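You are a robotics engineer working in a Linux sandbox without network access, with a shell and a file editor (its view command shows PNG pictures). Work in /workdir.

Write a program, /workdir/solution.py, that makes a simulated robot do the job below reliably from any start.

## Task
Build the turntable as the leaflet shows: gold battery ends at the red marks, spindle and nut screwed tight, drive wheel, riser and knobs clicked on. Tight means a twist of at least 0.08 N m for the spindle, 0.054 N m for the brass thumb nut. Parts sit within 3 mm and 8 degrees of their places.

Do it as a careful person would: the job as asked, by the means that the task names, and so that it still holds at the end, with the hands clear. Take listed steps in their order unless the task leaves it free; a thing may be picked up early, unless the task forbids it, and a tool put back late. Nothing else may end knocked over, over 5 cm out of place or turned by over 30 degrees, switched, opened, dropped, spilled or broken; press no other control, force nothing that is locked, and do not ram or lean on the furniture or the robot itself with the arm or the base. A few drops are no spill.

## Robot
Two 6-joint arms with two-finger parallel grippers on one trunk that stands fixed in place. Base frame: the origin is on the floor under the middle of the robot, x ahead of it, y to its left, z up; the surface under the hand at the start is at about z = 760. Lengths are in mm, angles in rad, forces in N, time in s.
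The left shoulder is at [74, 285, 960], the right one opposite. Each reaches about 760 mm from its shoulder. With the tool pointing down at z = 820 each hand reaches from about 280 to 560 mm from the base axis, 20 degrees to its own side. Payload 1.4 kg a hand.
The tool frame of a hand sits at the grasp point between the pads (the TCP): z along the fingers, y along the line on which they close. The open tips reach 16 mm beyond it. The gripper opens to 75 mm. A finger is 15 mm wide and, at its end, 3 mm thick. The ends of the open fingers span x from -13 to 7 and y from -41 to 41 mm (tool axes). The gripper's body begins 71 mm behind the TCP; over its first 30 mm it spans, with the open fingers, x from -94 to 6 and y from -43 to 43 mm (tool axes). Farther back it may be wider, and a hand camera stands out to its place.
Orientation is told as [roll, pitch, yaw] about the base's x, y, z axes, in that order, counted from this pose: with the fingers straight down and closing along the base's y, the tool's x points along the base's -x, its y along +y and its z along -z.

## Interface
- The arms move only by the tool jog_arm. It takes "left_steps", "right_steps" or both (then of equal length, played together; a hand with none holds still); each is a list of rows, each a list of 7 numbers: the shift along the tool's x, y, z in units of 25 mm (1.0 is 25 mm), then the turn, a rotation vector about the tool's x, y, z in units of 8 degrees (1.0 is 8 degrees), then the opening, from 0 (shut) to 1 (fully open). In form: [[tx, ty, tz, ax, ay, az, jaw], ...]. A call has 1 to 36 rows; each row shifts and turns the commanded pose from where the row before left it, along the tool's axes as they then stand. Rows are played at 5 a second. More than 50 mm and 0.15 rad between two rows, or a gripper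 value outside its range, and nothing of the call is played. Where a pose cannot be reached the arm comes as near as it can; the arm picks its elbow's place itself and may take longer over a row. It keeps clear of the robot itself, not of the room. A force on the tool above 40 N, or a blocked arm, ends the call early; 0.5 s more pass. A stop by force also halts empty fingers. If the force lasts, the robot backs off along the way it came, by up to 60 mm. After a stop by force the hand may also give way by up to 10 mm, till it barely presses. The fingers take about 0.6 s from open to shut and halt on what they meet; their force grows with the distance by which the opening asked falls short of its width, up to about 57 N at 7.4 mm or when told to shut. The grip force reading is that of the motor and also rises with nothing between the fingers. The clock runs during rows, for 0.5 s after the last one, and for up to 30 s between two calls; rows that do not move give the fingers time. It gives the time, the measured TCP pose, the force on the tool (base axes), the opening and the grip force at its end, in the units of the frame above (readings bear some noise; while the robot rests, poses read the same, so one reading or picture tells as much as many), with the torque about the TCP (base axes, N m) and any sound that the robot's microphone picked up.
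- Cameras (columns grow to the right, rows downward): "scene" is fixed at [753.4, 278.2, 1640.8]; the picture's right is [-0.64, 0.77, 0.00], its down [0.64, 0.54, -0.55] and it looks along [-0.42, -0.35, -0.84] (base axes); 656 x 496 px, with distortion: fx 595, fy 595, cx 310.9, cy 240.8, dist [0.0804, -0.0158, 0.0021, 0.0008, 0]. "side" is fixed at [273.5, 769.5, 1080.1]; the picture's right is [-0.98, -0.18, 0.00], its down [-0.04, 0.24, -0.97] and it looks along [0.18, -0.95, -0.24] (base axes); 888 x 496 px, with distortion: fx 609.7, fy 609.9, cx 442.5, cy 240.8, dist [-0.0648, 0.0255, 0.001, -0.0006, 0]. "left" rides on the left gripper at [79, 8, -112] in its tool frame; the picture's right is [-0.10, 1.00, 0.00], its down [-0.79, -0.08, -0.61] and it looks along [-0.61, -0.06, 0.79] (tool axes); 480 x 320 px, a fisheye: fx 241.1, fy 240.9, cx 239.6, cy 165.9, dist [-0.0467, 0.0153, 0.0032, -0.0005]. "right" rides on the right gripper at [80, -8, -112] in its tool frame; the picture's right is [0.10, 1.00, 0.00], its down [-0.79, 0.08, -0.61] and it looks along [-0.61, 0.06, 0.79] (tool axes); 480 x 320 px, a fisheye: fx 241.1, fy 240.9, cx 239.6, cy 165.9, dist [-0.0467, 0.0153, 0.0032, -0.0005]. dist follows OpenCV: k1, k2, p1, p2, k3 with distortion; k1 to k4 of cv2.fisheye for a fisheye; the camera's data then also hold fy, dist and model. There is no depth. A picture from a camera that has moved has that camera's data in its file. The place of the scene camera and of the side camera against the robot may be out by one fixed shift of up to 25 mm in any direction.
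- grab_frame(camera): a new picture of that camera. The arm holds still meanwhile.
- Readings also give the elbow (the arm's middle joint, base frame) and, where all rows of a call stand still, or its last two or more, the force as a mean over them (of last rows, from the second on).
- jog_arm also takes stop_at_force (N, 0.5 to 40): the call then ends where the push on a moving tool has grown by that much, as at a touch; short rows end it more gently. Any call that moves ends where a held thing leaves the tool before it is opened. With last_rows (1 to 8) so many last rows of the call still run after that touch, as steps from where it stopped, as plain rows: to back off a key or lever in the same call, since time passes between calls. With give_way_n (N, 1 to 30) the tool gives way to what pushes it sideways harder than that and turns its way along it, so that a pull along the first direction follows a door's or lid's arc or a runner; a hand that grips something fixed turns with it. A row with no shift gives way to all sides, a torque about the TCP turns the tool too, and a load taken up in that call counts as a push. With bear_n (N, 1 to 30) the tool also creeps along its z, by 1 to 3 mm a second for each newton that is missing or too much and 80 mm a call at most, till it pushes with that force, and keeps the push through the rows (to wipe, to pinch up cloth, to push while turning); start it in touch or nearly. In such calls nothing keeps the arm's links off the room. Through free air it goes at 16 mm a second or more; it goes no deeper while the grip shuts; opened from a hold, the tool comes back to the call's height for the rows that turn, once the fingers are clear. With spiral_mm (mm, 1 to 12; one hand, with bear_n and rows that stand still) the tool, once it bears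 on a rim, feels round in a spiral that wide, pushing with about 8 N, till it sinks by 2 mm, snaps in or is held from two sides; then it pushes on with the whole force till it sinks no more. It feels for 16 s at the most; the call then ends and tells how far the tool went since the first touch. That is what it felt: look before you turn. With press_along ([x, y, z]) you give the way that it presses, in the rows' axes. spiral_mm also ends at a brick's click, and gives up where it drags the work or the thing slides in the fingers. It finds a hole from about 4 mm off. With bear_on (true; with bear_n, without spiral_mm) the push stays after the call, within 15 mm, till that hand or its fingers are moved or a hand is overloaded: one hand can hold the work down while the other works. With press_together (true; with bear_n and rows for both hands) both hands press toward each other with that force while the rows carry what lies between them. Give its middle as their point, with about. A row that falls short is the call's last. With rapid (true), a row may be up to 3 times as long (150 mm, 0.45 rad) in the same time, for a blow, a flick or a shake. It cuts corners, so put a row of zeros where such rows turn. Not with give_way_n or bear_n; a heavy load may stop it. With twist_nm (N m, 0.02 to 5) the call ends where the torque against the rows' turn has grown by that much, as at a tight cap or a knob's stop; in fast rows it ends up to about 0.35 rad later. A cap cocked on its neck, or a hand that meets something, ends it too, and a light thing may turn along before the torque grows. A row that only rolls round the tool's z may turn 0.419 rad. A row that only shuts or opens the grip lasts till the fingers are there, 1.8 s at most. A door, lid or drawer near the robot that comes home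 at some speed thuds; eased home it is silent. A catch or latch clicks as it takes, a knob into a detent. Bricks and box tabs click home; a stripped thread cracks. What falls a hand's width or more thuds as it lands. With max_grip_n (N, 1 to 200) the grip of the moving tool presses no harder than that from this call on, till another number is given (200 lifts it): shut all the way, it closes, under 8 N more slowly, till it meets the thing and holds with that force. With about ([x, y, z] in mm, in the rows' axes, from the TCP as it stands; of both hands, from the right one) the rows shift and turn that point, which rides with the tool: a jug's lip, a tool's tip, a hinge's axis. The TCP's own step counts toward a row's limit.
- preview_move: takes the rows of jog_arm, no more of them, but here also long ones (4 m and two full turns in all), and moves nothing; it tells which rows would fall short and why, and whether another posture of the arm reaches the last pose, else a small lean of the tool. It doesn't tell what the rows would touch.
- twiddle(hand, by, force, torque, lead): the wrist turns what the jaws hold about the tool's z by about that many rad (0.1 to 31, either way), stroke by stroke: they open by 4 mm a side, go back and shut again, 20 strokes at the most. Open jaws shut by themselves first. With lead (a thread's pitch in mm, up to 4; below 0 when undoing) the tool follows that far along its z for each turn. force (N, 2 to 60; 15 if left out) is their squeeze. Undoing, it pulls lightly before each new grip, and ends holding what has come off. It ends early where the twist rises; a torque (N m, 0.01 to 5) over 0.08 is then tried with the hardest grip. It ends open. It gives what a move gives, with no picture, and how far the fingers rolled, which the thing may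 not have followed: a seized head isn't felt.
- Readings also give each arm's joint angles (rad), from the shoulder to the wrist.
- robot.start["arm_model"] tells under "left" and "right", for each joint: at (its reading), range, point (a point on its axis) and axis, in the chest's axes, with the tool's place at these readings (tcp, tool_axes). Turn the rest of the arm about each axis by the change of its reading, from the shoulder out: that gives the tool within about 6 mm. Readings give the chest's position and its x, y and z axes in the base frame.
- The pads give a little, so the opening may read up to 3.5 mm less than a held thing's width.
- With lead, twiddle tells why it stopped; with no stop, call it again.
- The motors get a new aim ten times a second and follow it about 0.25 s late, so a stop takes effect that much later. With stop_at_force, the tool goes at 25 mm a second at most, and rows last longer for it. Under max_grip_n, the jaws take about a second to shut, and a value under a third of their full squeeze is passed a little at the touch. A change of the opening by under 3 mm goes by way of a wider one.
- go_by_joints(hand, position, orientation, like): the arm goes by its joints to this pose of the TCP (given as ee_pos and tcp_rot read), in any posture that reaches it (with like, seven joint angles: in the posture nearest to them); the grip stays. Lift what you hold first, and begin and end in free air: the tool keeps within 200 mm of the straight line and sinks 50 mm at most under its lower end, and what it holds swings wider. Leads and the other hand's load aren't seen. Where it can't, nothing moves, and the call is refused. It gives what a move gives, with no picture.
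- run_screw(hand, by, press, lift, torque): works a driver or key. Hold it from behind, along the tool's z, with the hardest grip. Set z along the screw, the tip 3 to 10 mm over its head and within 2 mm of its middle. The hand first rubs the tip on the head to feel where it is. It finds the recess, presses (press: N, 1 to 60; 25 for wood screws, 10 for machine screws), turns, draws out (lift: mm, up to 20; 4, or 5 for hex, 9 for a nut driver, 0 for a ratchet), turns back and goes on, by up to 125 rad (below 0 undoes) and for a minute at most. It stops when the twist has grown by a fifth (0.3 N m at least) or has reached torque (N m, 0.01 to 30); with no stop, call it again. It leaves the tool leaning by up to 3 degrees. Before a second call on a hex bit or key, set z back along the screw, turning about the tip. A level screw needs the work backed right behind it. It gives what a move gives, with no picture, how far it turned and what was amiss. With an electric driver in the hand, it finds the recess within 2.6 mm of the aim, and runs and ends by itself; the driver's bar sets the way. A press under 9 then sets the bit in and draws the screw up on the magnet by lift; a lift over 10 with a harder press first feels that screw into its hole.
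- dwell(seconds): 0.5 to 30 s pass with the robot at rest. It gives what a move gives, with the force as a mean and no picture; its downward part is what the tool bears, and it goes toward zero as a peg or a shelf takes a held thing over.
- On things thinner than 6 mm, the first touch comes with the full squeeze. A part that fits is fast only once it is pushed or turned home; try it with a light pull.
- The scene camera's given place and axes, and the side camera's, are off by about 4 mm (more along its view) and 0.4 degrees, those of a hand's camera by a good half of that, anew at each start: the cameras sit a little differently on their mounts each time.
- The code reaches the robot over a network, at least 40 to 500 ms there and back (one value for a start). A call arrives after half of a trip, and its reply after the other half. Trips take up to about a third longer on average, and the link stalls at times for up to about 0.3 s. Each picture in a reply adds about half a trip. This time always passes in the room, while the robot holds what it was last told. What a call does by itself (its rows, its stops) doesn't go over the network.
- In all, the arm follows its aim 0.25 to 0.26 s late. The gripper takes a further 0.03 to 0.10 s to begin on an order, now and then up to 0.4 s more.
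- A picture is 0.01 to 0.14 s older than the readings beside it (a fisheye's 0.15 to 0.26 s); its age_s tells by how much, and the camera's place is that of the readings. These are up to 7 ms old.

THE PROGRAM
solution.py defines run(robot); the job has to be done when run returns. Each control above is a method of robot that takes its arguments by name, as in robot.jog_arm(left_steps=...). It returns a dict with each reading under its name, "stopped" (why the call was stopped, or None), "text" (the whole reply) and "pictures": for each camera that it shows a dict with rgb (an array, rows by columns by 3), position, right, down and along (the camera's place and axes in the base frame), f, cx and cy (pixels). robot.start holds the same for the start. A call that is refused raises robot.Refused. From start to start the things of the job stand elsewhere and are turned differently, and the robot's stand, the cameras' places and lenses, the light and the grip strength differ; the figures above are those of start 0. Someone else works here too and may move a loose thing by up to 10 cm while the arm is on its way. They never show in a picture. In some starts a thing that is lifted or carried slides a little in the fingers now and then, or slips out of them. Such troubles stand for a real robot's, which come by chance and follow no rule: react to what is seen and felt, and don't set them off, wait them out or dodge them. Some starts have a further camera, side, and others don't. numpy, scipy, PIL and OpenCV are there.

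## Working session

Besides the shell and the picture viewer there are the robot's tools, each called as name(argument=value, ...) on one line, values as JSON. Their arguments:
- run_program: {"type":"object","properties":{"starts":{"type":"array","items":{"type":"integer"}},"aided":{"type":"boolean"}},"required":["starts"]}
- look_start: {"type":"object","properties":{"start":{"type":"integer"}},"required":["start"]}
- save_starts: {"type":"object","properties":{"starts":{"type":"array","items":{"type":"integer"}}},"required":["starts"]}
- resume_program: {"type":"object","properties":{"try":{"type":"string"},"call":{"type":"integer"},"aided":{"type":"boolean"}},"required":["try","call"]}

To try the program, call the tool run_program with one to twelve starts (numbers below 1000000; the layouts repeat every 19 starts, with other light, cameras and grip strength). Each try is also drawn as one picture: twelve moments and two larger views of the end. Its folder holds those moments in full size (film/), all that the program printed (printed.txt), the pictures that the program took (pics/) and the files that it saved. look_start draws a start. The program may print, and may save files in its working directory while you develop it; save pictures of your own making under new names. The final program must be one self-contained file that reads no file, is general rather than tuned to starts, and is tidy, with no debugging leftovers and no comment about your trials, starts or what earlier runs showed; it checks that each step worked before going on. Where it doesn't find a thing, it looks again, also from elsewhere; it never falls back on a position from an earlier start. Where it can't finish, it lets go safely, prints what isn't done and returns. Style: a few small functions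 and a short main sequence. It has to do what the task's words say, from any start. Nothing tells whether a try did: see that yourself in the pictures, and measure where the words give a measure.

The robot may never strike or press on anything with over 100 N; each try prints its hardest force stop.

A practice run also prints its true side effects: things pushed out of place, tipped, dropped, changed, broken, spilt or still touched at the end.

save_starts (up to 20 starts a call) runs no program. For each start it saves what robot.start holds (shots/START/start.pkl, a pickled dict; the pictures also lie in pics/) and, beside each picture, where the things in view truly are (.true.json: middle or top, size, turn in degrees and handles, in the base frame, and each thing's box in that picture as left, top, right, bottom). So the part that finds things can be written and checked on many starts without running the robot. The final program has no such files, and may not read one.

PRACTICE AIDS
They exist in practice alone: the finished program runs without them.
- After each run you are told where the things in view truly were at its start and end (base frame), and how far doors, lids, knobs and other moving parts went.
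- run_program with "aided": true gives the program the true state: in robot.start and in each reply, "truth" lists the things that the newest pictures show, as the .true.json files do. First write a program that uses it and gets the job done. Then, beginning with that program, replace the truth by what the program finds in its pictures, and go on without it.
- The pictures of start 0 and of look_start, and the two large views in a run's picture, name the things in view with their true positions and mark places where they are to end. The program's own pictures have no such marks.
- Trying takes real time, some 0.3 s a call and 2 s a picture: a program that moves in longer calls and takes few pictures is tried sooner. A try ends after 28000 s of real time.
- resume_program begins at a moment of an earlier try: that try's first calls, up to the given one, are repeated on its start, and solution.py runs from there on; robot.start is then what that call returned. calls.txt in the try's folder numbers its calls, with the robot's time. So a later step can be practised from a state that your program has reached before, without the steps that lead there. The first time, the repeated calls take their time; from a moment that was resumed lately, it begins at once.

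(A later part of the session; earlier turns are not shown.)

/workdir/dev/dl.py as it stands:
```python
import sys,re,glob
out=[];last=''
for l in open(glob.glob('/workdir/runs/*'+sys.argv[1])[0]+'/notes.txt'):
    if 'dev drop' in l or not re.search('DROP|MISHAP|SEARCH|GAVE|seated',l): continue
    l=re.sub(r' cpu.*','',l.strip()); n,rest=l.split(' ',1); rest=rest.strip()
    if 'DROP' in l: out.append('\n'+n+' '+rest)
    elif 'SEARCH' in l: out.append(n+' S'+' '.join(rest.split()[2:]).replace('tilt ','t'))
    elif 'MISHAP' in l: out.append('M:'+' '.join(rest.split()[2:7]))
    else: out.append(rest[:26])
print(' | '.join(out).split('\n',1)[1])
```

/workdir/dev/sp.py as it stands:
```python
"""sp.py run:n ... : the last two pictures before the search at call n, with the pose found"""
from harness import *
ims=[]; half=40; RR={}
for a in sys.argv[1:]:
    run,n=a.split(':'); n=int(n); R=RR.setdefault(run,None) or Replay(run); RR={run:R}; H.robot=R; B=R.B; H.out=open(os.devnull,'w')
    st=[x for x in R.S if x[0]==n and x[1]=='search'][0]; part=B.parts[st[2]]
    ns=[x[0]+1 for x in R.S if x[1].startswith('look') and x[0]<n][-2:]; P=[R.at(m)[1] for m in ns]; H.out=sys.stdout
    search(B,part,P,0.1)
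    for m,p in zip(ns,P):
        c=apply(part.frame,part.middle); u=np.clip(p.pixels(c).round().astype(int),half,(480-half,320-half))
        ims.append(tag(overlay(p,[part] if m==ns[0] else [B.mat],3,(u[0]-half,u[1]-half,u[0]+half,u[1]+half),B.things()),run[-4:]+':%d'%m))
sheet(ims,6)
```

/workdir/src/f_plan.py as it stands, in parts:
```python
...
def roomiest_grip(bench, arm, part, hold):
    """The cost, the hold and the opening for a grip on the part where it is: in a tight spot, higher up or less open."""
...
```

run_program(starts=[2004,2013,1027,1035,40,41,42,44])

```text
start 2004: the program ran to its end; ended at 860 s after 424 calls; force stops 0; side effects: none; picture: runs/025_start2004/film.png
truly, at the start (base frame, mm): roller middle [482.0, -142.0, 783.0], turned -90.0 degrees; roller middle [482.0, -198.0, 783.0], turned -90.0 degrees; roller middle [482.0, -254.0, 783.0], turned -90.0 degrees; roller middle [482.0, -310.0, 783.0], turned -90.0 degrees; battery middle [328.0, -141.0, 779.0], turned -90.0 degrees; battery middle [328.0, -193.0, 779.0], turned -90.0 degrees; circuit board middle [406.0, -312.0, 784.0], turned -90.0 degrees; motor middle [372.0, -384.0, 772.0], turned 111.0 degrees; ball bearing middle [308.0, 140.0, 780.0], turned -90.0 degrees; turntable platter middle [430.0, 210.0, 782.0], turned -90.0 degrees; spacer washer middle [308.0, 195.0, 779.0], turned -90.0 degrees; drive wheel middle [408.0, -197.0, 774.0], turned -90.0 degrees; spindle middle [439.0, -261.0, 799.0], turned 19.0 degrees; brass thumb nut middle [255.0, 183.0, 766.0], turned -132.0 degrees; display riser middle [308.0, 256.0, 786.0], turned -96.0 degrees; control knob middle [366.0, -270.0, 776.0], turned -19.0 degrees
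truly, at the end (base frame, mm): roller middle [458.0, 40.0, 797.0], turned -45.0 degrees; roller middle [376.0, 40.0, 797.0], turned -135.0 degrees; roller middle [458.0, -42.0, 797.0], turned -135.0 degrees; roller middle [376.0, -42.0, 797.0], turned -45.0 degrees; battery middle [328.0, -141.0, 779.0], turned -90.0 degrees; battery middle [328.0, -193.0, 779.0], turned -90.0 degrees; circuit board middle [406.0, -312.0, 784.0], turned -90.0 degrees; motor middle [372.0, -384.0, 772.0], turned 111.0 degrees; ball bearing middle [417.0, -1.0, 805.0], turned -166.0 degrees; turntable platter middle [439.0, 87.0, 803.0], turned -107.0 degrees; spacer washer middle [308.0, 195.0, 779.0], turned -90.0 degrees; drive wheel middle [408.0, -197.0, 774.0], turned -90.0 degrees; spindle middle [417.0, -1.0, 810.0], turned 49.0 degrees; brass thumb nut middle [255.0, 183.0, 766.0], turned -132.0 degrees; display riser middle [308.0, 256.0, 786.0], turned -96.0 degrees; control knob middle [366.0, -270.0, 776.0], turned -19.0 degrees
gave up 11
finds 0 cpu 91

start 2013: the program ran to its end; ended at 2205 s after 1266 calls; force stops 0; side effects: none; picture: runs/025_start2013/film.png
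truly, at the start (base frame, mm): roller middle [532.0, -92.0, 783.0], turned -90.0 degrees; roller middle [532.0, -148.0, 783.0], turned -90.0 degrees; roller middle [532.0, -204.0, 783.0], turned -90.0 degrees; roller middle [532.0, -260.0, 783.0], turned -90.0 degrees; battery middle [378.0, -91.0, 779.0], turned -90.0 degrees; battery middle [378.0, -143.0, 779.0], turned -90.0 degrees; circuit board middle [456.0, -262.0, 784.0], turned -90.0 degrees; motor middle [300.0, -14.0, 772.0], turned 57.0 degrees; ball bearing middle [358.0, 190.0, 780.0], turned -90.0 degrees; turntable platter middle [432.0, 369.0, 782.0], turned 12.0 degrees; spacer washer middle [358.0, 245.0, 779.0], turned -90.0 degrees; drive wheel middle [475.0, -140.0, 774.0], turned 59.0 degrees; spindle middle [418.0, -196.0, 799.0], turned 106.0 degrees; brass thumb nut middle [292.0, 311.0, 766.0], turned 43.0 degrees; display riser middle [284.0, 441.0, 777.0], turned 96.0 degrees; control knob middle [333.0, -193.0, 776.0], turned -48.0 degrees
truly, at the end (base frame, mm): roller middle [507.0, 90.0, 797.0], turned -45.0 degrees; roller middle [425.0, 91.0, 797.0], turned 45.0 degrees; roller middle [507.0, 9.0, 797.0], turned -136.0 degrees; roller middle [425.0, 8.0, 797.0], turned -45.0 degrees; battery middle [378.0, -91.0, 779.0], turned -90.0 degrees; battery middle [378.0, -143.0, 779.0], turned -90.0 degrees; circuit board middle [456.0, -262.0, 784.0], turned -90.0 degrees; motor middle [300.0, -14.0, 772.0], turned 57.0 degrees; ball bearing middle [466.0, 50.0, 805.0], turned 171.0 degrees; turntable platter middle [466.0, 50.0, 812.0], turned -50.0 degrees; spacer washer middle [466.0, 50.0, 827.0], turned 16.0 degrees; drive wheel middle [475.0, -140.0, 774.0], turned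 59.0 degrees; spindle middle [466.0, 50.0, 810.0], turned 80.0 degrees; brass thumb nut middle [466.0, 50.0, 836.0], turned -29.0 degrees; display riser middle [284.0, 441.0, 777.0], turned 96.0 degrees; control knob middle [366.0, 74.0, 797.0], turned 118.0 degrees
gave up 15
gave up 16
dev limit
finds 0 cpu 242

start 1027: the program ran to its end; ended at 2000 s after 1167 calls; force stops 0; side effects: turn knob is still touched; picture: runs/025_start1027/film.png
truly, at the start (base frame, mm): roller middle [482.0, -92.0, 783.0], turned -90.0 degrees; roller middle [482.0, -148.0, 783.0], turned -90.0 degrees; roller middle [482.0, -204.0, 783.0], turned -90.0 degrees; roller middle [482.0, -260.0, 783.0], turned -90.0 degrees; battery middle [328.0, -91.0, 779.0], turned -90.0 degrees; battery middle [328.0, -143.0, 779.0], turned -90.0 degrees; circuit board middle [406.0, -262.0, 784.0], turned -90.0 degrees; motor middle [229.0, -94.0, 772.0], turned 18.0 degrees; ball bearing middle [308.0, 190.0, 780.0], turned -90.0 degrees; turntable platter middle [430.0, 260.0, 782.0], turned -90.0 degrees; spacer washer middle [308.0, 245.0, 779.0], turned -90.0 degrees; drive wheel middle [389.0, -145.0, 774.0], turned -56.0 degrees; spindle middle [375.0, -240.0, 799.0], turned -87.0 degrees; brass thumb nut middle [228.0, 144.0, 766.0], turned -74.0 degrees; display riser middle [236.0, 315.0, 777.0], turned 77.0 degrees; control knob middle [270.0, -225.0, 767.0], turned 142.0 degrees
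truly, at the end (base frame, mm): roller middle [457.0, 91.0, 797.0], turned 135.0 degrees; roller middle [376.0, 90.0, 797.0], turned 45.0 degrees; roller middle [458.0, 8.0, 797.0], turned -135.0 degrees; roller middle [375.0, 9.0, 797.0], turned 135.0 degrees; battery middle [416.0, 86.0, 786.0], turned 90.0 degrees; battery middle [416.0, 14.0, 786.0], turned -90.0 degrees; circuit board middle [406.0, -262.0, 784.0], turned -90.0 degrees; motor middle [477.0, 50.0, 791.0], turned 34.0 degrees; ball bearing middle [308.0, 190.0, 780.0], turned -90.0 degrees; turntable platter middle [430.0, 260.0, 782.0], turned -90.0 degrees; spacer washer middle [308.0, 245.0, 779.0], turned -90.0 degrees; drive wheel middle [477.0, 50.0, 801.0], turned -97.0 degrees; spindle middle [375.0, -240.0, 799.0], turned -87.0 degrees; brass thumb nut middle [228.0, 144.0, 766.0], turned -74.0 degrees; display riser middle [236.0, 315.0, 777.0], turned 77.0 degrees; control knob middle [316.0, 78.0, 807.0], turned -132.0 degrees
gave up 14
gave up 15
dev limit
finds 0 cpu 314

start 1035: the program ran to its end; ended at 873 s after 545 calls; force stops 0; side effects: none; picture: runs/025_start1035/film.png
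truly, at the start (base frame, mm): roller middle [482.0, -142.0, 783.0], turned -90.0 degrees; roller middle [482.0, -198.0, 783.0], turned -90.0 degrees; roller middle [482.0, -254.0, 783.0], turned -90.0 degrees; roller middle [482.0, -310.0, 783.0], turned -90.0 degrees; battery middle [328.0, -141.0, 779.0], turned -90.0 degrees; battery middle [328.0, -193.0, 779.0], turned -90.0 degrees; circuit board middle [406.0, -312.0, 784.0], turned -90.0 degrees; motor middle [372.0, -384.0, 772.0], turned 111.0 degrees; ball bearing middle [308.0, 140.0, 780.0], turned -90.0 degrees; turntable platter middle [430.0, 210.0, 782.0], turned -90.0 degrees; spacer washer middle [308.0, 195.0, 779.0], turned -90.0 degrees; drive wheel middle [408.0, -197.0, 774.0], turned -90.0 degrees; spindle middle [439.0, -261.0, 799.0], turned 19.0 degrees; brass thumb nut middle [255.0, 183.0, 766.0], turned -132.0 degrees; display riser middle [308.0, 256.0, 786.0], turned -96.0 degrees; control knob middle [366.0, -270.0, 776.0], turned -19.0 degrees
truly, at the end (base frame, mm): roller middle [458.0, 41.0, 797.0], turned 135.0 degrees; roller middle [376.0, 40.0, 797.0], turned -135.0 degrees; roller middle [458.0, -41.0, 797.0], turned -134.0 degrees; roller middle [376.0, -41.0, 797.0], turned -46.0 degrees; battery middle [416.0, 36.0, 786.0], turned 90.0 degrees; battery middle [418.0, -36.0, 786.0], turned -90.0 degrees; circuit board middle [406.0, -312.0, 784.0], turned -90.0 degrees; motor middle [477.0, 0.0, 791.0], turned -132.0 degrees; ball bearing middle [308.0, 140.0, 780.0], turned -90.0 degrees; turntable platter middle [430.0, 210.0, 782.0], turned -90.0 degrees; spacer washer middle [308.0, 195.0, 779.0], turned -90.0 degrees; drive wheel middle [477.0, 0.0, 801.0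], turned -24.0 degrees; spindle middle [439.0, -261.0, 799.0], turned 19.0 degrees; brass thumb nut middle [255.0, 183.0, 766.0], turned -132.0 degrees; display riser middle [308.0, 256.0, 786.0], turned -96.0 degrees; control knob middle [316.0, -24.0, 797.0], turned -162.0 degrees
finds 1 cpu 121

start 40: the program ran to its end; ended at 1282 s after 708 calls; force stops 0; side effects: none; picture: runs/025_start40/film.png
truly, at the start (base frame, mm): roller middle [482.0, -42.0, 783.0], turned -90.0 degrees; roller middle [482.0, -98.0, 783.0], turned -90.0 degrees; roller middle [482.0, -154.0, 783.0], turned -90.0 degrees; roller middle [482.0, -210.0, 783.0], turned -90.0 degrees; battery middle [328.0, -41.0, 779.0], turned -90.0 degrees; battery middle [328.0, -93.0, 779.0], turned -90.0 degrees; circuit board middle [406.0, -212.0, 784.0], turned -90.0 degrees; motor middle [233.0, -21.0, 772.0], turned 130.0 degrees; ball bearing middle [308.0, 240.0, 780.0], turned -90.0 degrees; turntable platter middle [430.0, 310.0, 782.0], turned -90.0 degrees; spacer washer middle [308.0, 295.0, 779.0], turned -90.0 degrees; drive wheel middle [408.0, -97.0, 774.0], turned -90.0 degrees; spindle middle [408.0, -152.0, 801.0], turned -90.0 degrees; brass thumb nut middle [232.0, 267.0, 766.0], turned 10.0 degrees; display riser middle [289.0, 416.0, 786.0], turned -132.0 degrees; control knob middle [234.0, -117.0, 767.0], turned -170.0 degrees
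truly, at the end (base frame, mm): roller middle [458.0, 142.0, 797.0], turned -45.0 degrees; roller middle [376.0, 141.0, 797.0], turned 45.0 degrees; roller middle [457.0, 60.0, 797.0], turned -135.0 degrees; roller middle [376.0, 59.0, 797.0], turned -45.0 degrees; battery middle [416.0, 136.0, 786.0], turned 90.0 degrees; battery middle [417.0, 65.0, 786.0], turned -90.0 degrees; circuit board middle [365.0, 100.0, 793.0], turned -90.0 degrees; motor middle [476.0, 100.0, 791.0], turned -1.0 degrees; ball bearing middle [417.0, 100.0, 805.0], turned 161.0 degrees; turntable platter middle [417.0, 100.0, 812.0], turned -129.0 degrees; spacer washer middle [417.0, 100.0, 827.0], turned 150.0 degrees; drive wheel middle [476.0, 100.0, 801.0], turned -74.0 degrees; spindle middle [417.0, 100.0, 810.0], turned -79.0 degrees; brass thumb nut middle [417.0, 100.0, 836.0], turned -96.0 degrees; display riser middle [417.0, 100.0, 831.0], turned 74.0 degrees; control knob middle [316.0, 124.0, 797.0], turned 94.0 degrees
The turntable is built.
finds 1 cpu 92

start 41: the program ran to its end; ended at 1311 s after 654 calls; force stops 0; side effects: none; picture: runs/025_start41/film.png
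truly, at the start (base frame, mm): roller middle [482.0, 8.0, 783.0], turned -90.0 degrees; roller middle [482.0, -48.0, 783.0], turned -90.0 degrees; roller middle [482.0, -104.0, 783.0], turned -90.0 degrees; roller middle [482.0, -160.0, 783.0], turned -90.0 degrees; battery middle [328.0, 9.0, 779.0], turned -90.0 degrees; battery middle [328.0, -43.0, 779.0], turned -90.0 degrees; circuit board middle [406.0, -162.0, 784.0], turned -90.0 degrees; motor middle [413.0, -258.0, 772.0], turned 170.0 degrees; ball bearing middle [308.0, 290.0, 780.0], turned -90.0 degrees; turntable platter middle [432.0, 369.0, 782.0], turned 20.0 degrees; spacer washer middle [308.0, 345.0, 779.0], turned -90.0 degrees; drive wheel middle [435.0, -41.0, 774.0], turned -18.0 degrees; spindle middle [408.0, -102.0, 801.0], turned -90.0 degrees; brass thumb nut middle [222.0, 295.0, 766.0], turned -24.0 degrees; display riser middle [242.0, 408.0, 777.0], turned 64.0 degrees; control knob middle [241.0, -132.0, 767.0], turned 166.0 degrees
truly, at the end (base frame, mm): roller middle [457.0, 191.0, 797.0], turned -45.0 degrees; roller middle [376.0, 191.0, 797.0], turned -135.0 degrees; roller middle [457.0, 110.0, 797.0], turned -136.0 degrees; roller middle [376.0, 109.0, 797.0], turned -45.0 degrees; battery middle [416.0, 186.0, 786.0], turned 90.0 degrees; battery middle [416.0, 114.0, 786.0], turned -90.0 degrees; circuit board middle [364.0, 150.0, 793.0], turned -90.0 degrees; motor middle [476.0, 150.0, 791.0], turned -91.0 degrees; ball bearing middle [416.0, 150.0, 805.0], turned -29.0 degrees; turntable platter middle [416.0, 150.0, 812.0], turned -11.0 degrees; spacer washer middle [416.0, 150.0, 827.0], turned 149.0 degrees; drive wheel middle [476.0, 150.0, 801.0],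 turned 2.0 degrees; spindle middle [416.0, 150.0, 810.0], turned -70.0 degrees; brass thumb nut middle [416.0, 150.0, 836.0], turned 47.0 degrees; display riser middle [416.0, 150.0, 831.0], turned 104.0 degrees; control knob middle [315.0, 174.0, 797.0], turned 36.0 degrees
The turntable is built.
finds 0 cpu 85

start 42: the program ran to its end; ended at 1361 s after 734 calls; force stops 0; side effects: none; picture: runs/025_start42/film.png
truly, at the start (base frame, mm): roller middle [482.0, -42.0, 783.0], turned -90.0 degrees; roller middle [482.0, -98.0, 783.0], turned -90.0 degrees; roller middle [482.0, -154.0, 783.0], turned -90.0 degrees; roller middle [482.0, -210.0, 783.0], turned -90.0 degrees; battery middle [328.0, -41.0, 779.0], turned -90.0 degrees; battery middle [328.0, -93.0, 779.0], turned -90.0 degrees; circuit board middle [406.0, -212.0, 784.0], turned -90.0 degrees; motor middle [223.0, -154.0, 772.0], turned 86.0 degrees; ball bearing middle [308.0, 240.0, 780.0], turned -90.0 degrees; turntable platter middle [430.0, 310.0, 782.0], turned -90.0 degrees; spacer washer middle [308.0, 295.0, 779.0], turned -90.0 degrees; drive wheel middle [405.0, -56.0, 774.0], turned -132.0 degrees; spindle middle [365.0, -170.0, 799.0], turned -2.0 degrees; brass thumb nut middle [267.0, 322.0, 766.0], turned -64.0 degrees; display riser middle [300.0, 508.0, 777.0], turned 126.0 degrees; control knob middle [308.0, -170.0, 776.0], turned 77.0 degrees
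truly, at the end (base frame, mm): roller middle [457.0, 141.0, 797.0], turned -45.0 degrees; roller middle [376.0, 141.0, 797.0], turned 45.0 degrees; roller middle [458.0, 60.0, 797.0], turned -135.0 degrees; roller middle [375.0, 59.0, 797.0], turned -45.0 degrees; battery middle [416.0, 136.0, 786.0], turned 90.0 degrees; battery middle [417.0, 65.0, 786.0], turned -90.0 degrees; circuit board middle [365.0, 101.0, 793.0], turned -90.0 degrees; motor middle [476.0, 101.0, 791.0], turned 176.0 degrees; ball bearing middle [416.0, 101.0, 805.0], turned -20.0 degrees; turntable platter middle [416.0, 101.0, 812.0], turned -110.0 degrees; spacer washer middle [416.0, 100.0, 827.0], turned 150.0 degrees; drive wheel middle [476.0, 101.0, 801.0], turned -110.0 degrees; spindle middle [417.0, 100.0, 810.0], turned 28.0 degrees; brass thumb nut middle [417.0, 100.0, 836.0], turned 174.0 degrees; display riser middle [416.0, 101.0, 831.0], turned 24.0 degrees; control knob middle [316.0, 76.0, 797.0], turned -163.0 degrees
The turntable is built.
finds 1 cpu 97

start 44: the program ran to its end; ended at 1470 s after 878 calls; force stops 0; side effects: none; picture: runs/025_start44/film.png
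truly, at the start (base frame, mm): roller middle [582.0, -42.0, 783.0], turned -90.0 degrees; roller middle [582.0, -98.0, 783.0], turned -90.0 degrees; roller middle [582.0, -154.0, 783.0], turned -90.0 degrees; roller middle [582.0, -210.0, 783.0], turned -90.0 degrees; battery middle [428.0, -41.0, 779.0], turned -90.0 degrees; battery middle [428.0, -93.0, 779.0], turned -90.0 degrees; circuit board middle [506.0, -212.0, 784.0], turned -90.0 degrees; motor middle [400.0, -223.0, 781.0], turned 107.0 degrees; ball bearing middle [408.0, 240.0, 780.0], turned -90.0 degrees; turntable platter middle [530.0, 310.0, 782.0], turned -90.0 degrees; spacer washer middle [408.0, 295.0, 779.0], turned -90.0 degrees; drive wheel middle [508.0, -97.0, 774.0], turned -90.0 degrees; spindle middle [529.0, -166.0, 799.0], turned 95.0 degrees; brass thumb nut middle [365.0, 337.0, 766.0], turned -136.0 degrees; display riser middle [435.0, 527.0, 777.0], turned -82.0 degrees; control knob middle [326.0, -6.0, 767.0], turned 88.0 degrees
truly, at the end (base frame, mm): roller middle [558.0, 140.0, 797.0], turned -45.0 degrees; roller middle [477.0, 141.0, 797.0], turned 44.0 degrees; roller middle [558.0, 58.0, 797.0], turned -135.0 degrees; roller middle [476.0, 59.0, 797.0], turned -45.0 degrees; battery middle [517.0, 135.0, 786.0], turned 90.0 degrees; battery middle [517.0, 64.0, 786.0], turned -90.0 degrees; circuit board middle [465.0, 99.0, 793.0], turned -90.0 degrees; motor middle [577.0, 99.0, 791.0], turned 138.0 degrees; ball bearing middle [518.0, 99.0, 805.0], turned -98.0 degrees; turntable platter middle [517.0, 99.0, 812.0], turned -110.0 degrees; spacer washer middle [517.0, 99.0, 827.0], turned -45.0 degrees; drive wheel middle [577.0, 99.0, 801.0], turned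 -69.0 degrees; spindle middle [517.0, 99.0, 810.0], turned 130.0 degrees; brass thumb nut middle [517.0, 99.0, 836.0], turned -156.0 degrees; display riser middle [517.0, 99.0, 831.0], turned -132.0 degrees; control knob middle [416.0, 124.0, 797.0], turned 106.0 degrees
The turntable is built.
finds 0 cpu 100
```

```bash
cd /workdir
cat /tmp/o86 | tr '\n' ';'; echo; for r in 40 41 42 44; do echo == $r; grep "FIND\|MISHAP\|SLID\|REFUSED\|NOSPOT" runs/025_start$r/notes.txt | cut -c1-130; done; for r in 2004 2013 1027 1035; do echo == $r; python dev/dl.py 025_start$r | cut -c1-620; done
```

```text
021_start33 10;021_start36 8;022_start21 8;022_start32 12;022_start43 10;022_start73 36;023_start51 24;023_start52 14;023_start55 12;023_start64 28;024_start50 12;024_start62 10;024_start70 12;024_start92 10;024_start1007 47;024_start1013 65;024_start1019 74;
== 40
#292   SLID 0.55 1.10 122 [-0.3,0.2,-2.,1.,1.8,-0.] 28.30
#599   NOSPOT knob -0.30 -0.10 88 [0.,0.,0.]
#599   MISHAP in grasp it is not where it was seen
#600 FIND knob t=1108
== 41
== 42
#78   MISHAP in insert stopped in row 17 (right hand): the held thing left the tool; the commanded pose is now the measured one
#80 FIND roller t=146
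#690   SLID 0.84 1.08 68 [-0.4,0.2,1.2,1.8,3.1,-0.] 18.20
#715   SLID 0.66 1.07 243 [0.1,0.2,-2.8,0.6,-0.3,-0.] 47.90
== 44
== 2004
#285 DROP bearing 25 36 [375.,89.,870.6] | #292 S2 1.12 [-31.9,97.5,12.6] t0 | #296 S2 0.94 [-31.9,97.5,12.6] t0 | seated bearing 0.82 [0.1,0 | 
#336 DROP platter 7 12 [422.3,22.4,902.1] | #344 S2 NONE 1.00 | #354 S6 NONE 0.87 | #378 S17 0.76 [36.6,81.9,41.7] t0 | #383 S2 0.92 [35.9,82.2,31.8] t180 | M:plan_leg no hand can take | #387 S2 1.29 [37.6,84.5,30.5] t164 | #391 S2 1.34 [37.8,83.7,30.2] t166 | M:plan_leg no hand can take | #395 S2 1.29 [37.7,84.5,30.8] t164 | #399 S2 1.35 [38.,84.,30.1] t166 | M:plan_leg no hand can take | #403 S2 NONE 0.73 | #411 S6 1.34 [37.8,84.6,30.5] t164 | #415 S2 1.35 [37.5,84.4,30.5] t165 | M:plan_leg no hand can take | #419 S2 1.31 [37.6,84.6,30.6] t165 | #423 S2 1.04 [35.3,79.2,31.8] t180 | M:plan_leg no hand can take |
== 2013
#284 DROP bearing 12 27 [405.5,147.1,866.7] | #291 S2 0.98 [-55.9,110.8,12.6] t0 | #295 S2 0.96 [-56.1,110.8,12.6] t0 | seated bearing 0.78 [0.,0. | 
#342 DROP platter 4 17 [480.3,250.3,870.3] | #349 S2 1.24 [9.4,262.9,10.8] t179 | #353 S2 1.27 [9.2,262.4,21.8] t0 | M:travel stopped in row 9 | #371 S2 1.06 [26.,220.8,21.8] t0 | #375 S2 1.26 [25.7,220.9,21.8] t0 | seated platter 1.02 [0.1,0 | 
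#414 DROP washer 7 12 [453.9,89.4,868.8] | #421 S2 1.37 [-11.5,99.1,11.] t0 | #425 S2 1.53 [-11.5,99.5,11.] t0 | seated washer 1.30 [-0.1,- | 
#465 DROP nut 4 18 [382.8,253.8,839.4] | #472 S2 1.33 [-114.5,241.8,15.] t0 | #476 S2 1.43 [-114.,241.8,15.] t0 | seated nut 1.34 [0.2,0.3,- | 
#635 DROP knob 26 27 [359.6,75.4,835.1] | #643 S2 NONE 0.76 | #651 S6 NONE 0.75 | #674 S17 0.79 [-92.4,7.7,36.4] t90 | #679 S2 NONE 0.42 | #702 S30 0.80 [-92.5,7.7,36.4] t90 | #707 S2 0.79 [-91.3,8.4,36.4] t90 | seated knob 0.73 [0.2,0.3, | M:carry it does not sit | #748 S2 NONE 1.00 | #758 S6 NONE 1.01 | #782 S17 1.12 [-83.1,23.4,42.5] t21 | #787 S2 0.81 [-80.7,22.7,45.4] t0 | M:insert it does not go | #986 S2 1.36 [-91.3,86.7,16.3] t0 | #990 S2 1.25 [-91.1,86.8,16.3] t0 | seated knob 1.00 [-0.,0.,- | 
#1026 DROP knob 3 20 [349.4,-199.8,817.4] | #1033 S2 1.16 [-152.9,-297.3,8.8] t90 | #1037 S2 NONE 0.65 | #1045 S8 NONE 0.86 | #1069 S19 0.67 [-39.,-55.6,27.8] t90 | #1074 S2 NONE 0.62 | #1097 S32 1.20 [-183.5,-219.5,4.4] t10 | #1101 S2 1.13 [-182.3,-219.9,8.8] t90 | M:push_home it does not go | M:set_down there is no room | #1205 S2 NONE 0.85 | #1214 S6 NONE 0.83 | #1238 S17 NONE 0.76 | #1262 S28 0.81 [-46.6,-48.,27.8] t90 | GAVE UP knob | GAVE UP riser
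== 1027
#48 DROP roller 6 11 [460.7,70.5,850.6] | #55 S2 1.28 [51.1,-13.7,29.8] t90 | #59 S2 1.27 [51.1,-13.3,29.8] t90 | seated roller 1.36 [0.3,0. | 
#100 DROP roller 0 21 [474.9,-137.5,830.1] | #107 S2 1.55 [84.9,-197.8,31.1] t149 | #111 S2 1.48 [84.9,-197.7,31.6] t33 | M:push_home it does not go | #251 S2 1.26 [-24.6,40.9,37.] t90 ENTERED | #255 S2 1.27 [-24.2,40.4,37.] t90 ENTERED | seated roller 1.37 [0.7,-1 | 
#281 DROP roller 0 10 [476.5,-138.6,819.] | #288 S2 1.24 [81.4,-254.2,22.5] t90 | #292 S2 1.27 [81.6,-254.1,22.5] t90 | seated roller 1.36 [1.,-0. | 
#329 DROP roller 7 14 [423.7,-62.,832.9] | #336 S2 1.28 [37.3,-140.3,19.8] t90 | #340 S2 1.30 [37.2,-140.3,19.8] t90 | seated roller 1.38 [1.1,1. | 
#386 DROP battery 2 7 [315.7,-60.5,817.6] | #394 S2 1.12 [-76.5,-140.9,18.7] t90 | #399 S2 1.22 [-76.5,-140.7,18.7] t90 | seated battery 1.19 [-0.1, | 
#451 DROP battery 6 11 [409.8,-3.8,840.7] | #458 S2 1.17 [-8.,-96.8,15.7] t90 | #462 S2 1.15 [-8.,-96.9,15.7] t90 | seated battery 1.06 [0.4,0 | 
#495 DROP motor 5 15 [372.5,-28.2,861.2] | #503 S2 1.29 [-86.2,-110.1,21.5] t0 | #507 S2 1.19 [-86.8,-110.3,21.5] t0 | seated motor 0.78 [-0.2,0. | 
#545 DROP wheel 0 12 [416.2,-104.8,835.1] | #553 S2 1.34 [-10.1,-191.2,13.8] t0 | #557 S2 1.37 [-10.2,-191.1,13.8] t0 | seated wheel 1.21 [0.2,0., | 
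#600 DROP knob 11 14 [313.8,69.6,834.6] | #608 S2 0.90 [-69.9,-57.6,16.3] t0 | #614 S2 1.01 [-68.7,-55.3,15.4] t7 | M:insert it does not go | M:set_down there is no room | #791 S2 0.94 [-88.7,59.,16.3] t0 | #795 S2 0.88 [-88.1,55.9,16.3] t180 | M:insert it does not go | #994 S2 0.94 [-91.5,89.9,16.3] t0 | #998 S2 0.97 [-38.1,127.9,17.8] t90 | GAVE UP knob | GAVE UP knob
== 1035
#46 DROP roller 2 11 [479.2,-64.3,843.5] | #53 S2 1.47 [80.,-101.3,16.8] t98 | #57 S2 1.33 [79.7,-101.2,19.8] t90 | seated roller 1.36 [0.8,0. | 
#97 DROP roller 3 12 [434.2,-73.2,825.5] | #104 S2 1.48 [65.5,-92.4,19.8] t90 | #108 S2 1.27 [65.3,-92.6,19.8] t90 | seated roller 1.29 [-0.5,0 | 
#144 DROP roller 9 11 [455.2,-47.,834.5] | #151 S2 1.47 [95.3,-108.2,19.5] t44 | #155 S2 1.48 [95.3,-108.2,19.5] t44 | seated roller 1.24 [-0.2,0 | 
#193 DROP roller 5 14 [438.5,-147.1,828.3] | #200 S2 1.55 [42.3,-206.5,19.5] t136 | #204 S2 1.53 [42.5,-206.7,19.5] t44 | seated roller 1.32 [0.2,-0 | 
#241 DROP battery 1 7 [317.8,-123.3,815.9] | #248 S2 1.25 [-73.6,-139.5,18.7] t90 | #252 S2 1.26 [-73.7,-139.1,18.7] t90 | seated battery 1.14 [0.4,- | 
#297 DROP battery 8 11 [413.9,-44.,827.1] | #304 S2 1.13 [8.4,-60.4,25.7] t90 | #308 S2 1.19 [8.4,-60.4,25.7] t90 | seated battery 1.16 [-0.1, | 
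#347 DROP motor 8 21 [468.,-214.8,867.9] | #354 S2 1.23 [55.1,-332.7,21.5] t0 | #358 S2 1.04 [55.,-332.9,21.5] t0 | seated motor 0.77 [-0.4,0. | 
#403 DROP wheel 11 12 [476.4,-8.3,831.4] | #411 S2 1.07 [77.2,-1.4,45.] t30 | #416 S2 1.21 [77.2,-1.5,45.6] t30 | seated wheel 1.16 [-0.,-0. | 
#456 DROP knob 6 12 [296.6,-33.6,829.3] | #463 S2 1.26 [-198.8,-80.4,7.3] t0 | #467 S2 1.39 [-199.2,-80.2,7.3] t0 | seated knob 0.91 [-0.3,-0. | 
#508 DROP knob 11 22 [327.8,-126.4,828.6] | #515 S2 1.25 [-66.1,-155.9,16.3] t0 | #519 S2 1.28 [-66.1,-156.1,16.3] t0 | seated knob 1.07 [-0.3,0.1
```

```bash
cd /workdir/dev; grep "knob" ../runs/024_start92/notes.txt | grep -v "spot\|PRESSED" | cut -c1-110; python sp.py start1027:614 start1027:791 start1027:795 start1027:998 start2013:707 start2013:787 start2013:1033 start2013:1101 start2013:1205
```

```text
#34 SEARCH knob 11 1.39 [-167.7,-210.4,7.3] tilt 0  cpu 3.0
#34 SEARCH knob 11 1.03 [-144.1,-346.2,7.3] tilt 0  cpu 2.6
#715 PLAN knob 14 left (0, 34) base (0, -106) t=1334
#730 DIP knob 0 [0.,0.] [-0.1,0.5,-5.3]
#736   seated knob 1.02 [-0.,0.,-0.5]
#736 PLAN knob 15 right (-5, 14) base (-5, 154) t=1367
#746 FIND knob t=1386
#750 SEARCH knob 2 1.22 [-142.7,-344.5,8.8] tilt 90  cpu 0.4
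#754 SEARCH knob 2 1.20 [-143.2,-344.9,8.8] tilt 90  cpu 0.4
#754 PLAN knob 15 right (5, 39) mat (5, 0) t=1398
#772 PLAN knob 15 left (45, 0) base (-45, -136) t=1426
#792 DIP knob 0 [0.,0.] [0.5,0.1,-3.7]
#798   seated knob 1.02 [-0.,0.,1.7]
#831   seated knob 1.05 [0.,0.1,1.2]
#831   seated knob 1.09 [-0.1,0.2,-0.4]
#614 SEARCH knob 2 1.01 [-68.7,-55.3,15.4] tilt 7  cpu 0.8
#791 SEARCH knob 2 0.94 [-88.7,59.,16.3] tilt 0  cpu 1.5
#795 SEARCH knob 2 0.88 [-88.1,55.9,16.3] tilt 180  cpu 0.6
#998 SEARCH knob 2 0.97 [-38.1,127.9,17.8] tilt 90  cpu 0.6
#707 SEARCH knob 2 0.79 [-91.3,8.4,36.4] tilt 90  cpu 1.6
#787 SEARCH knob 2 0.81 [-80.7,22.7,45.4] tilt 0  cpu 1.6
#1033 SEARCH knob 2 1.16 [-152.9,-297.3,8.8] tilt 90  cpu 1.4
#1101 SEARCH knob 2 1.13 [-182.3,-219.9,8.8] tilt 90  cpu 1.2
#1205 SEARCH knob 2 0.83 [-129.6,-155.2,13.] tilt 123  cpu 1.1
```

View /workdir/v/a.png

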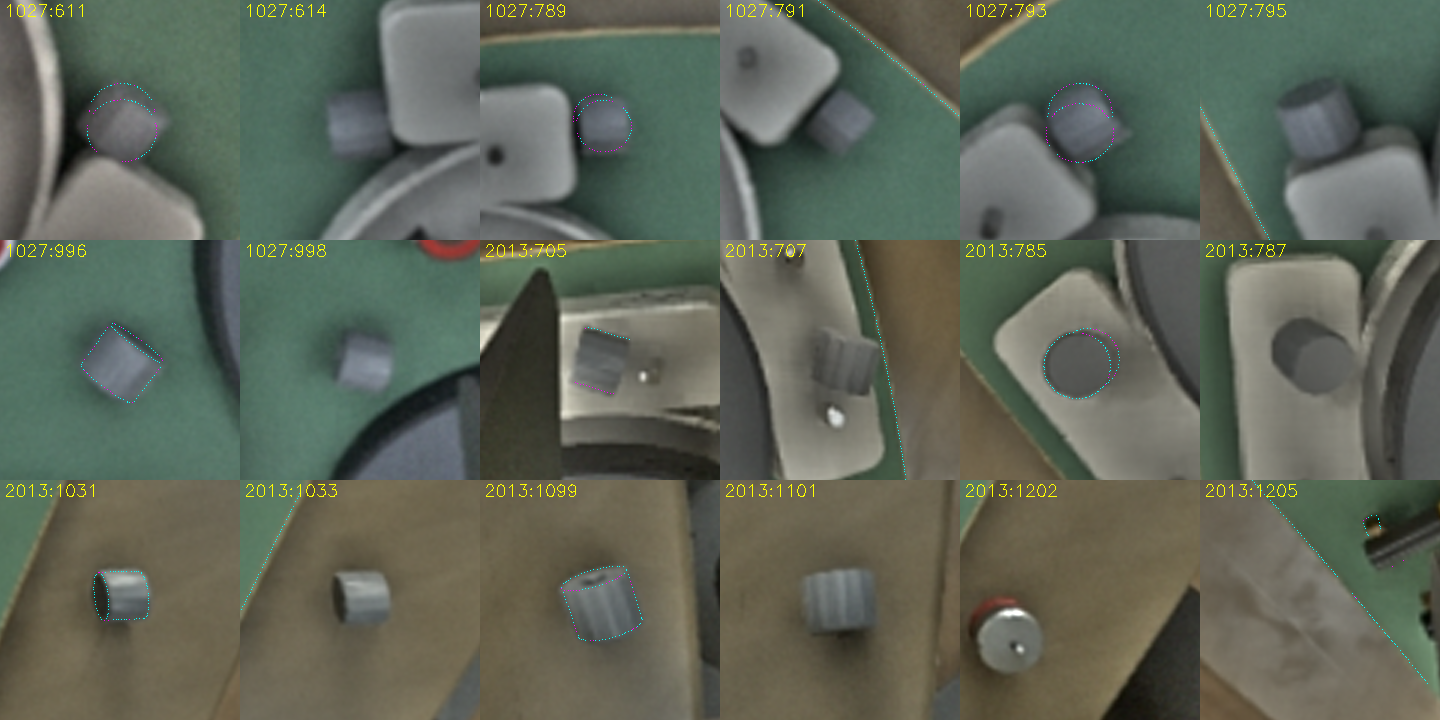

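```bash
cd /workdir && wc -l src/*.py && cat solution.py
```

```text
  220 src/a_geometry.py
  193 src/b_vision.py
  138 src/c_kit.py
  250 src/d_arm.py
  260 src/e_bench.py
  167 src/f_plan.py
  366 src/g_work.py
 1594 total
import sys; sys.path.insert(0,'/workdir/dev')
from harness import *
def run(robot):
    n=startno()
    if n<1000: go(robot)
    elif n<2000: H.limit=2000; go(robot,lambda r:with_drops(r,range(17),[0,1,2,3,4,5,7,8,14,15]))
    else: H.limit=2200; go(robot,lambda r:with_drops(r,range(10,17),[0,1,2,3,*range(9,17)]))
```

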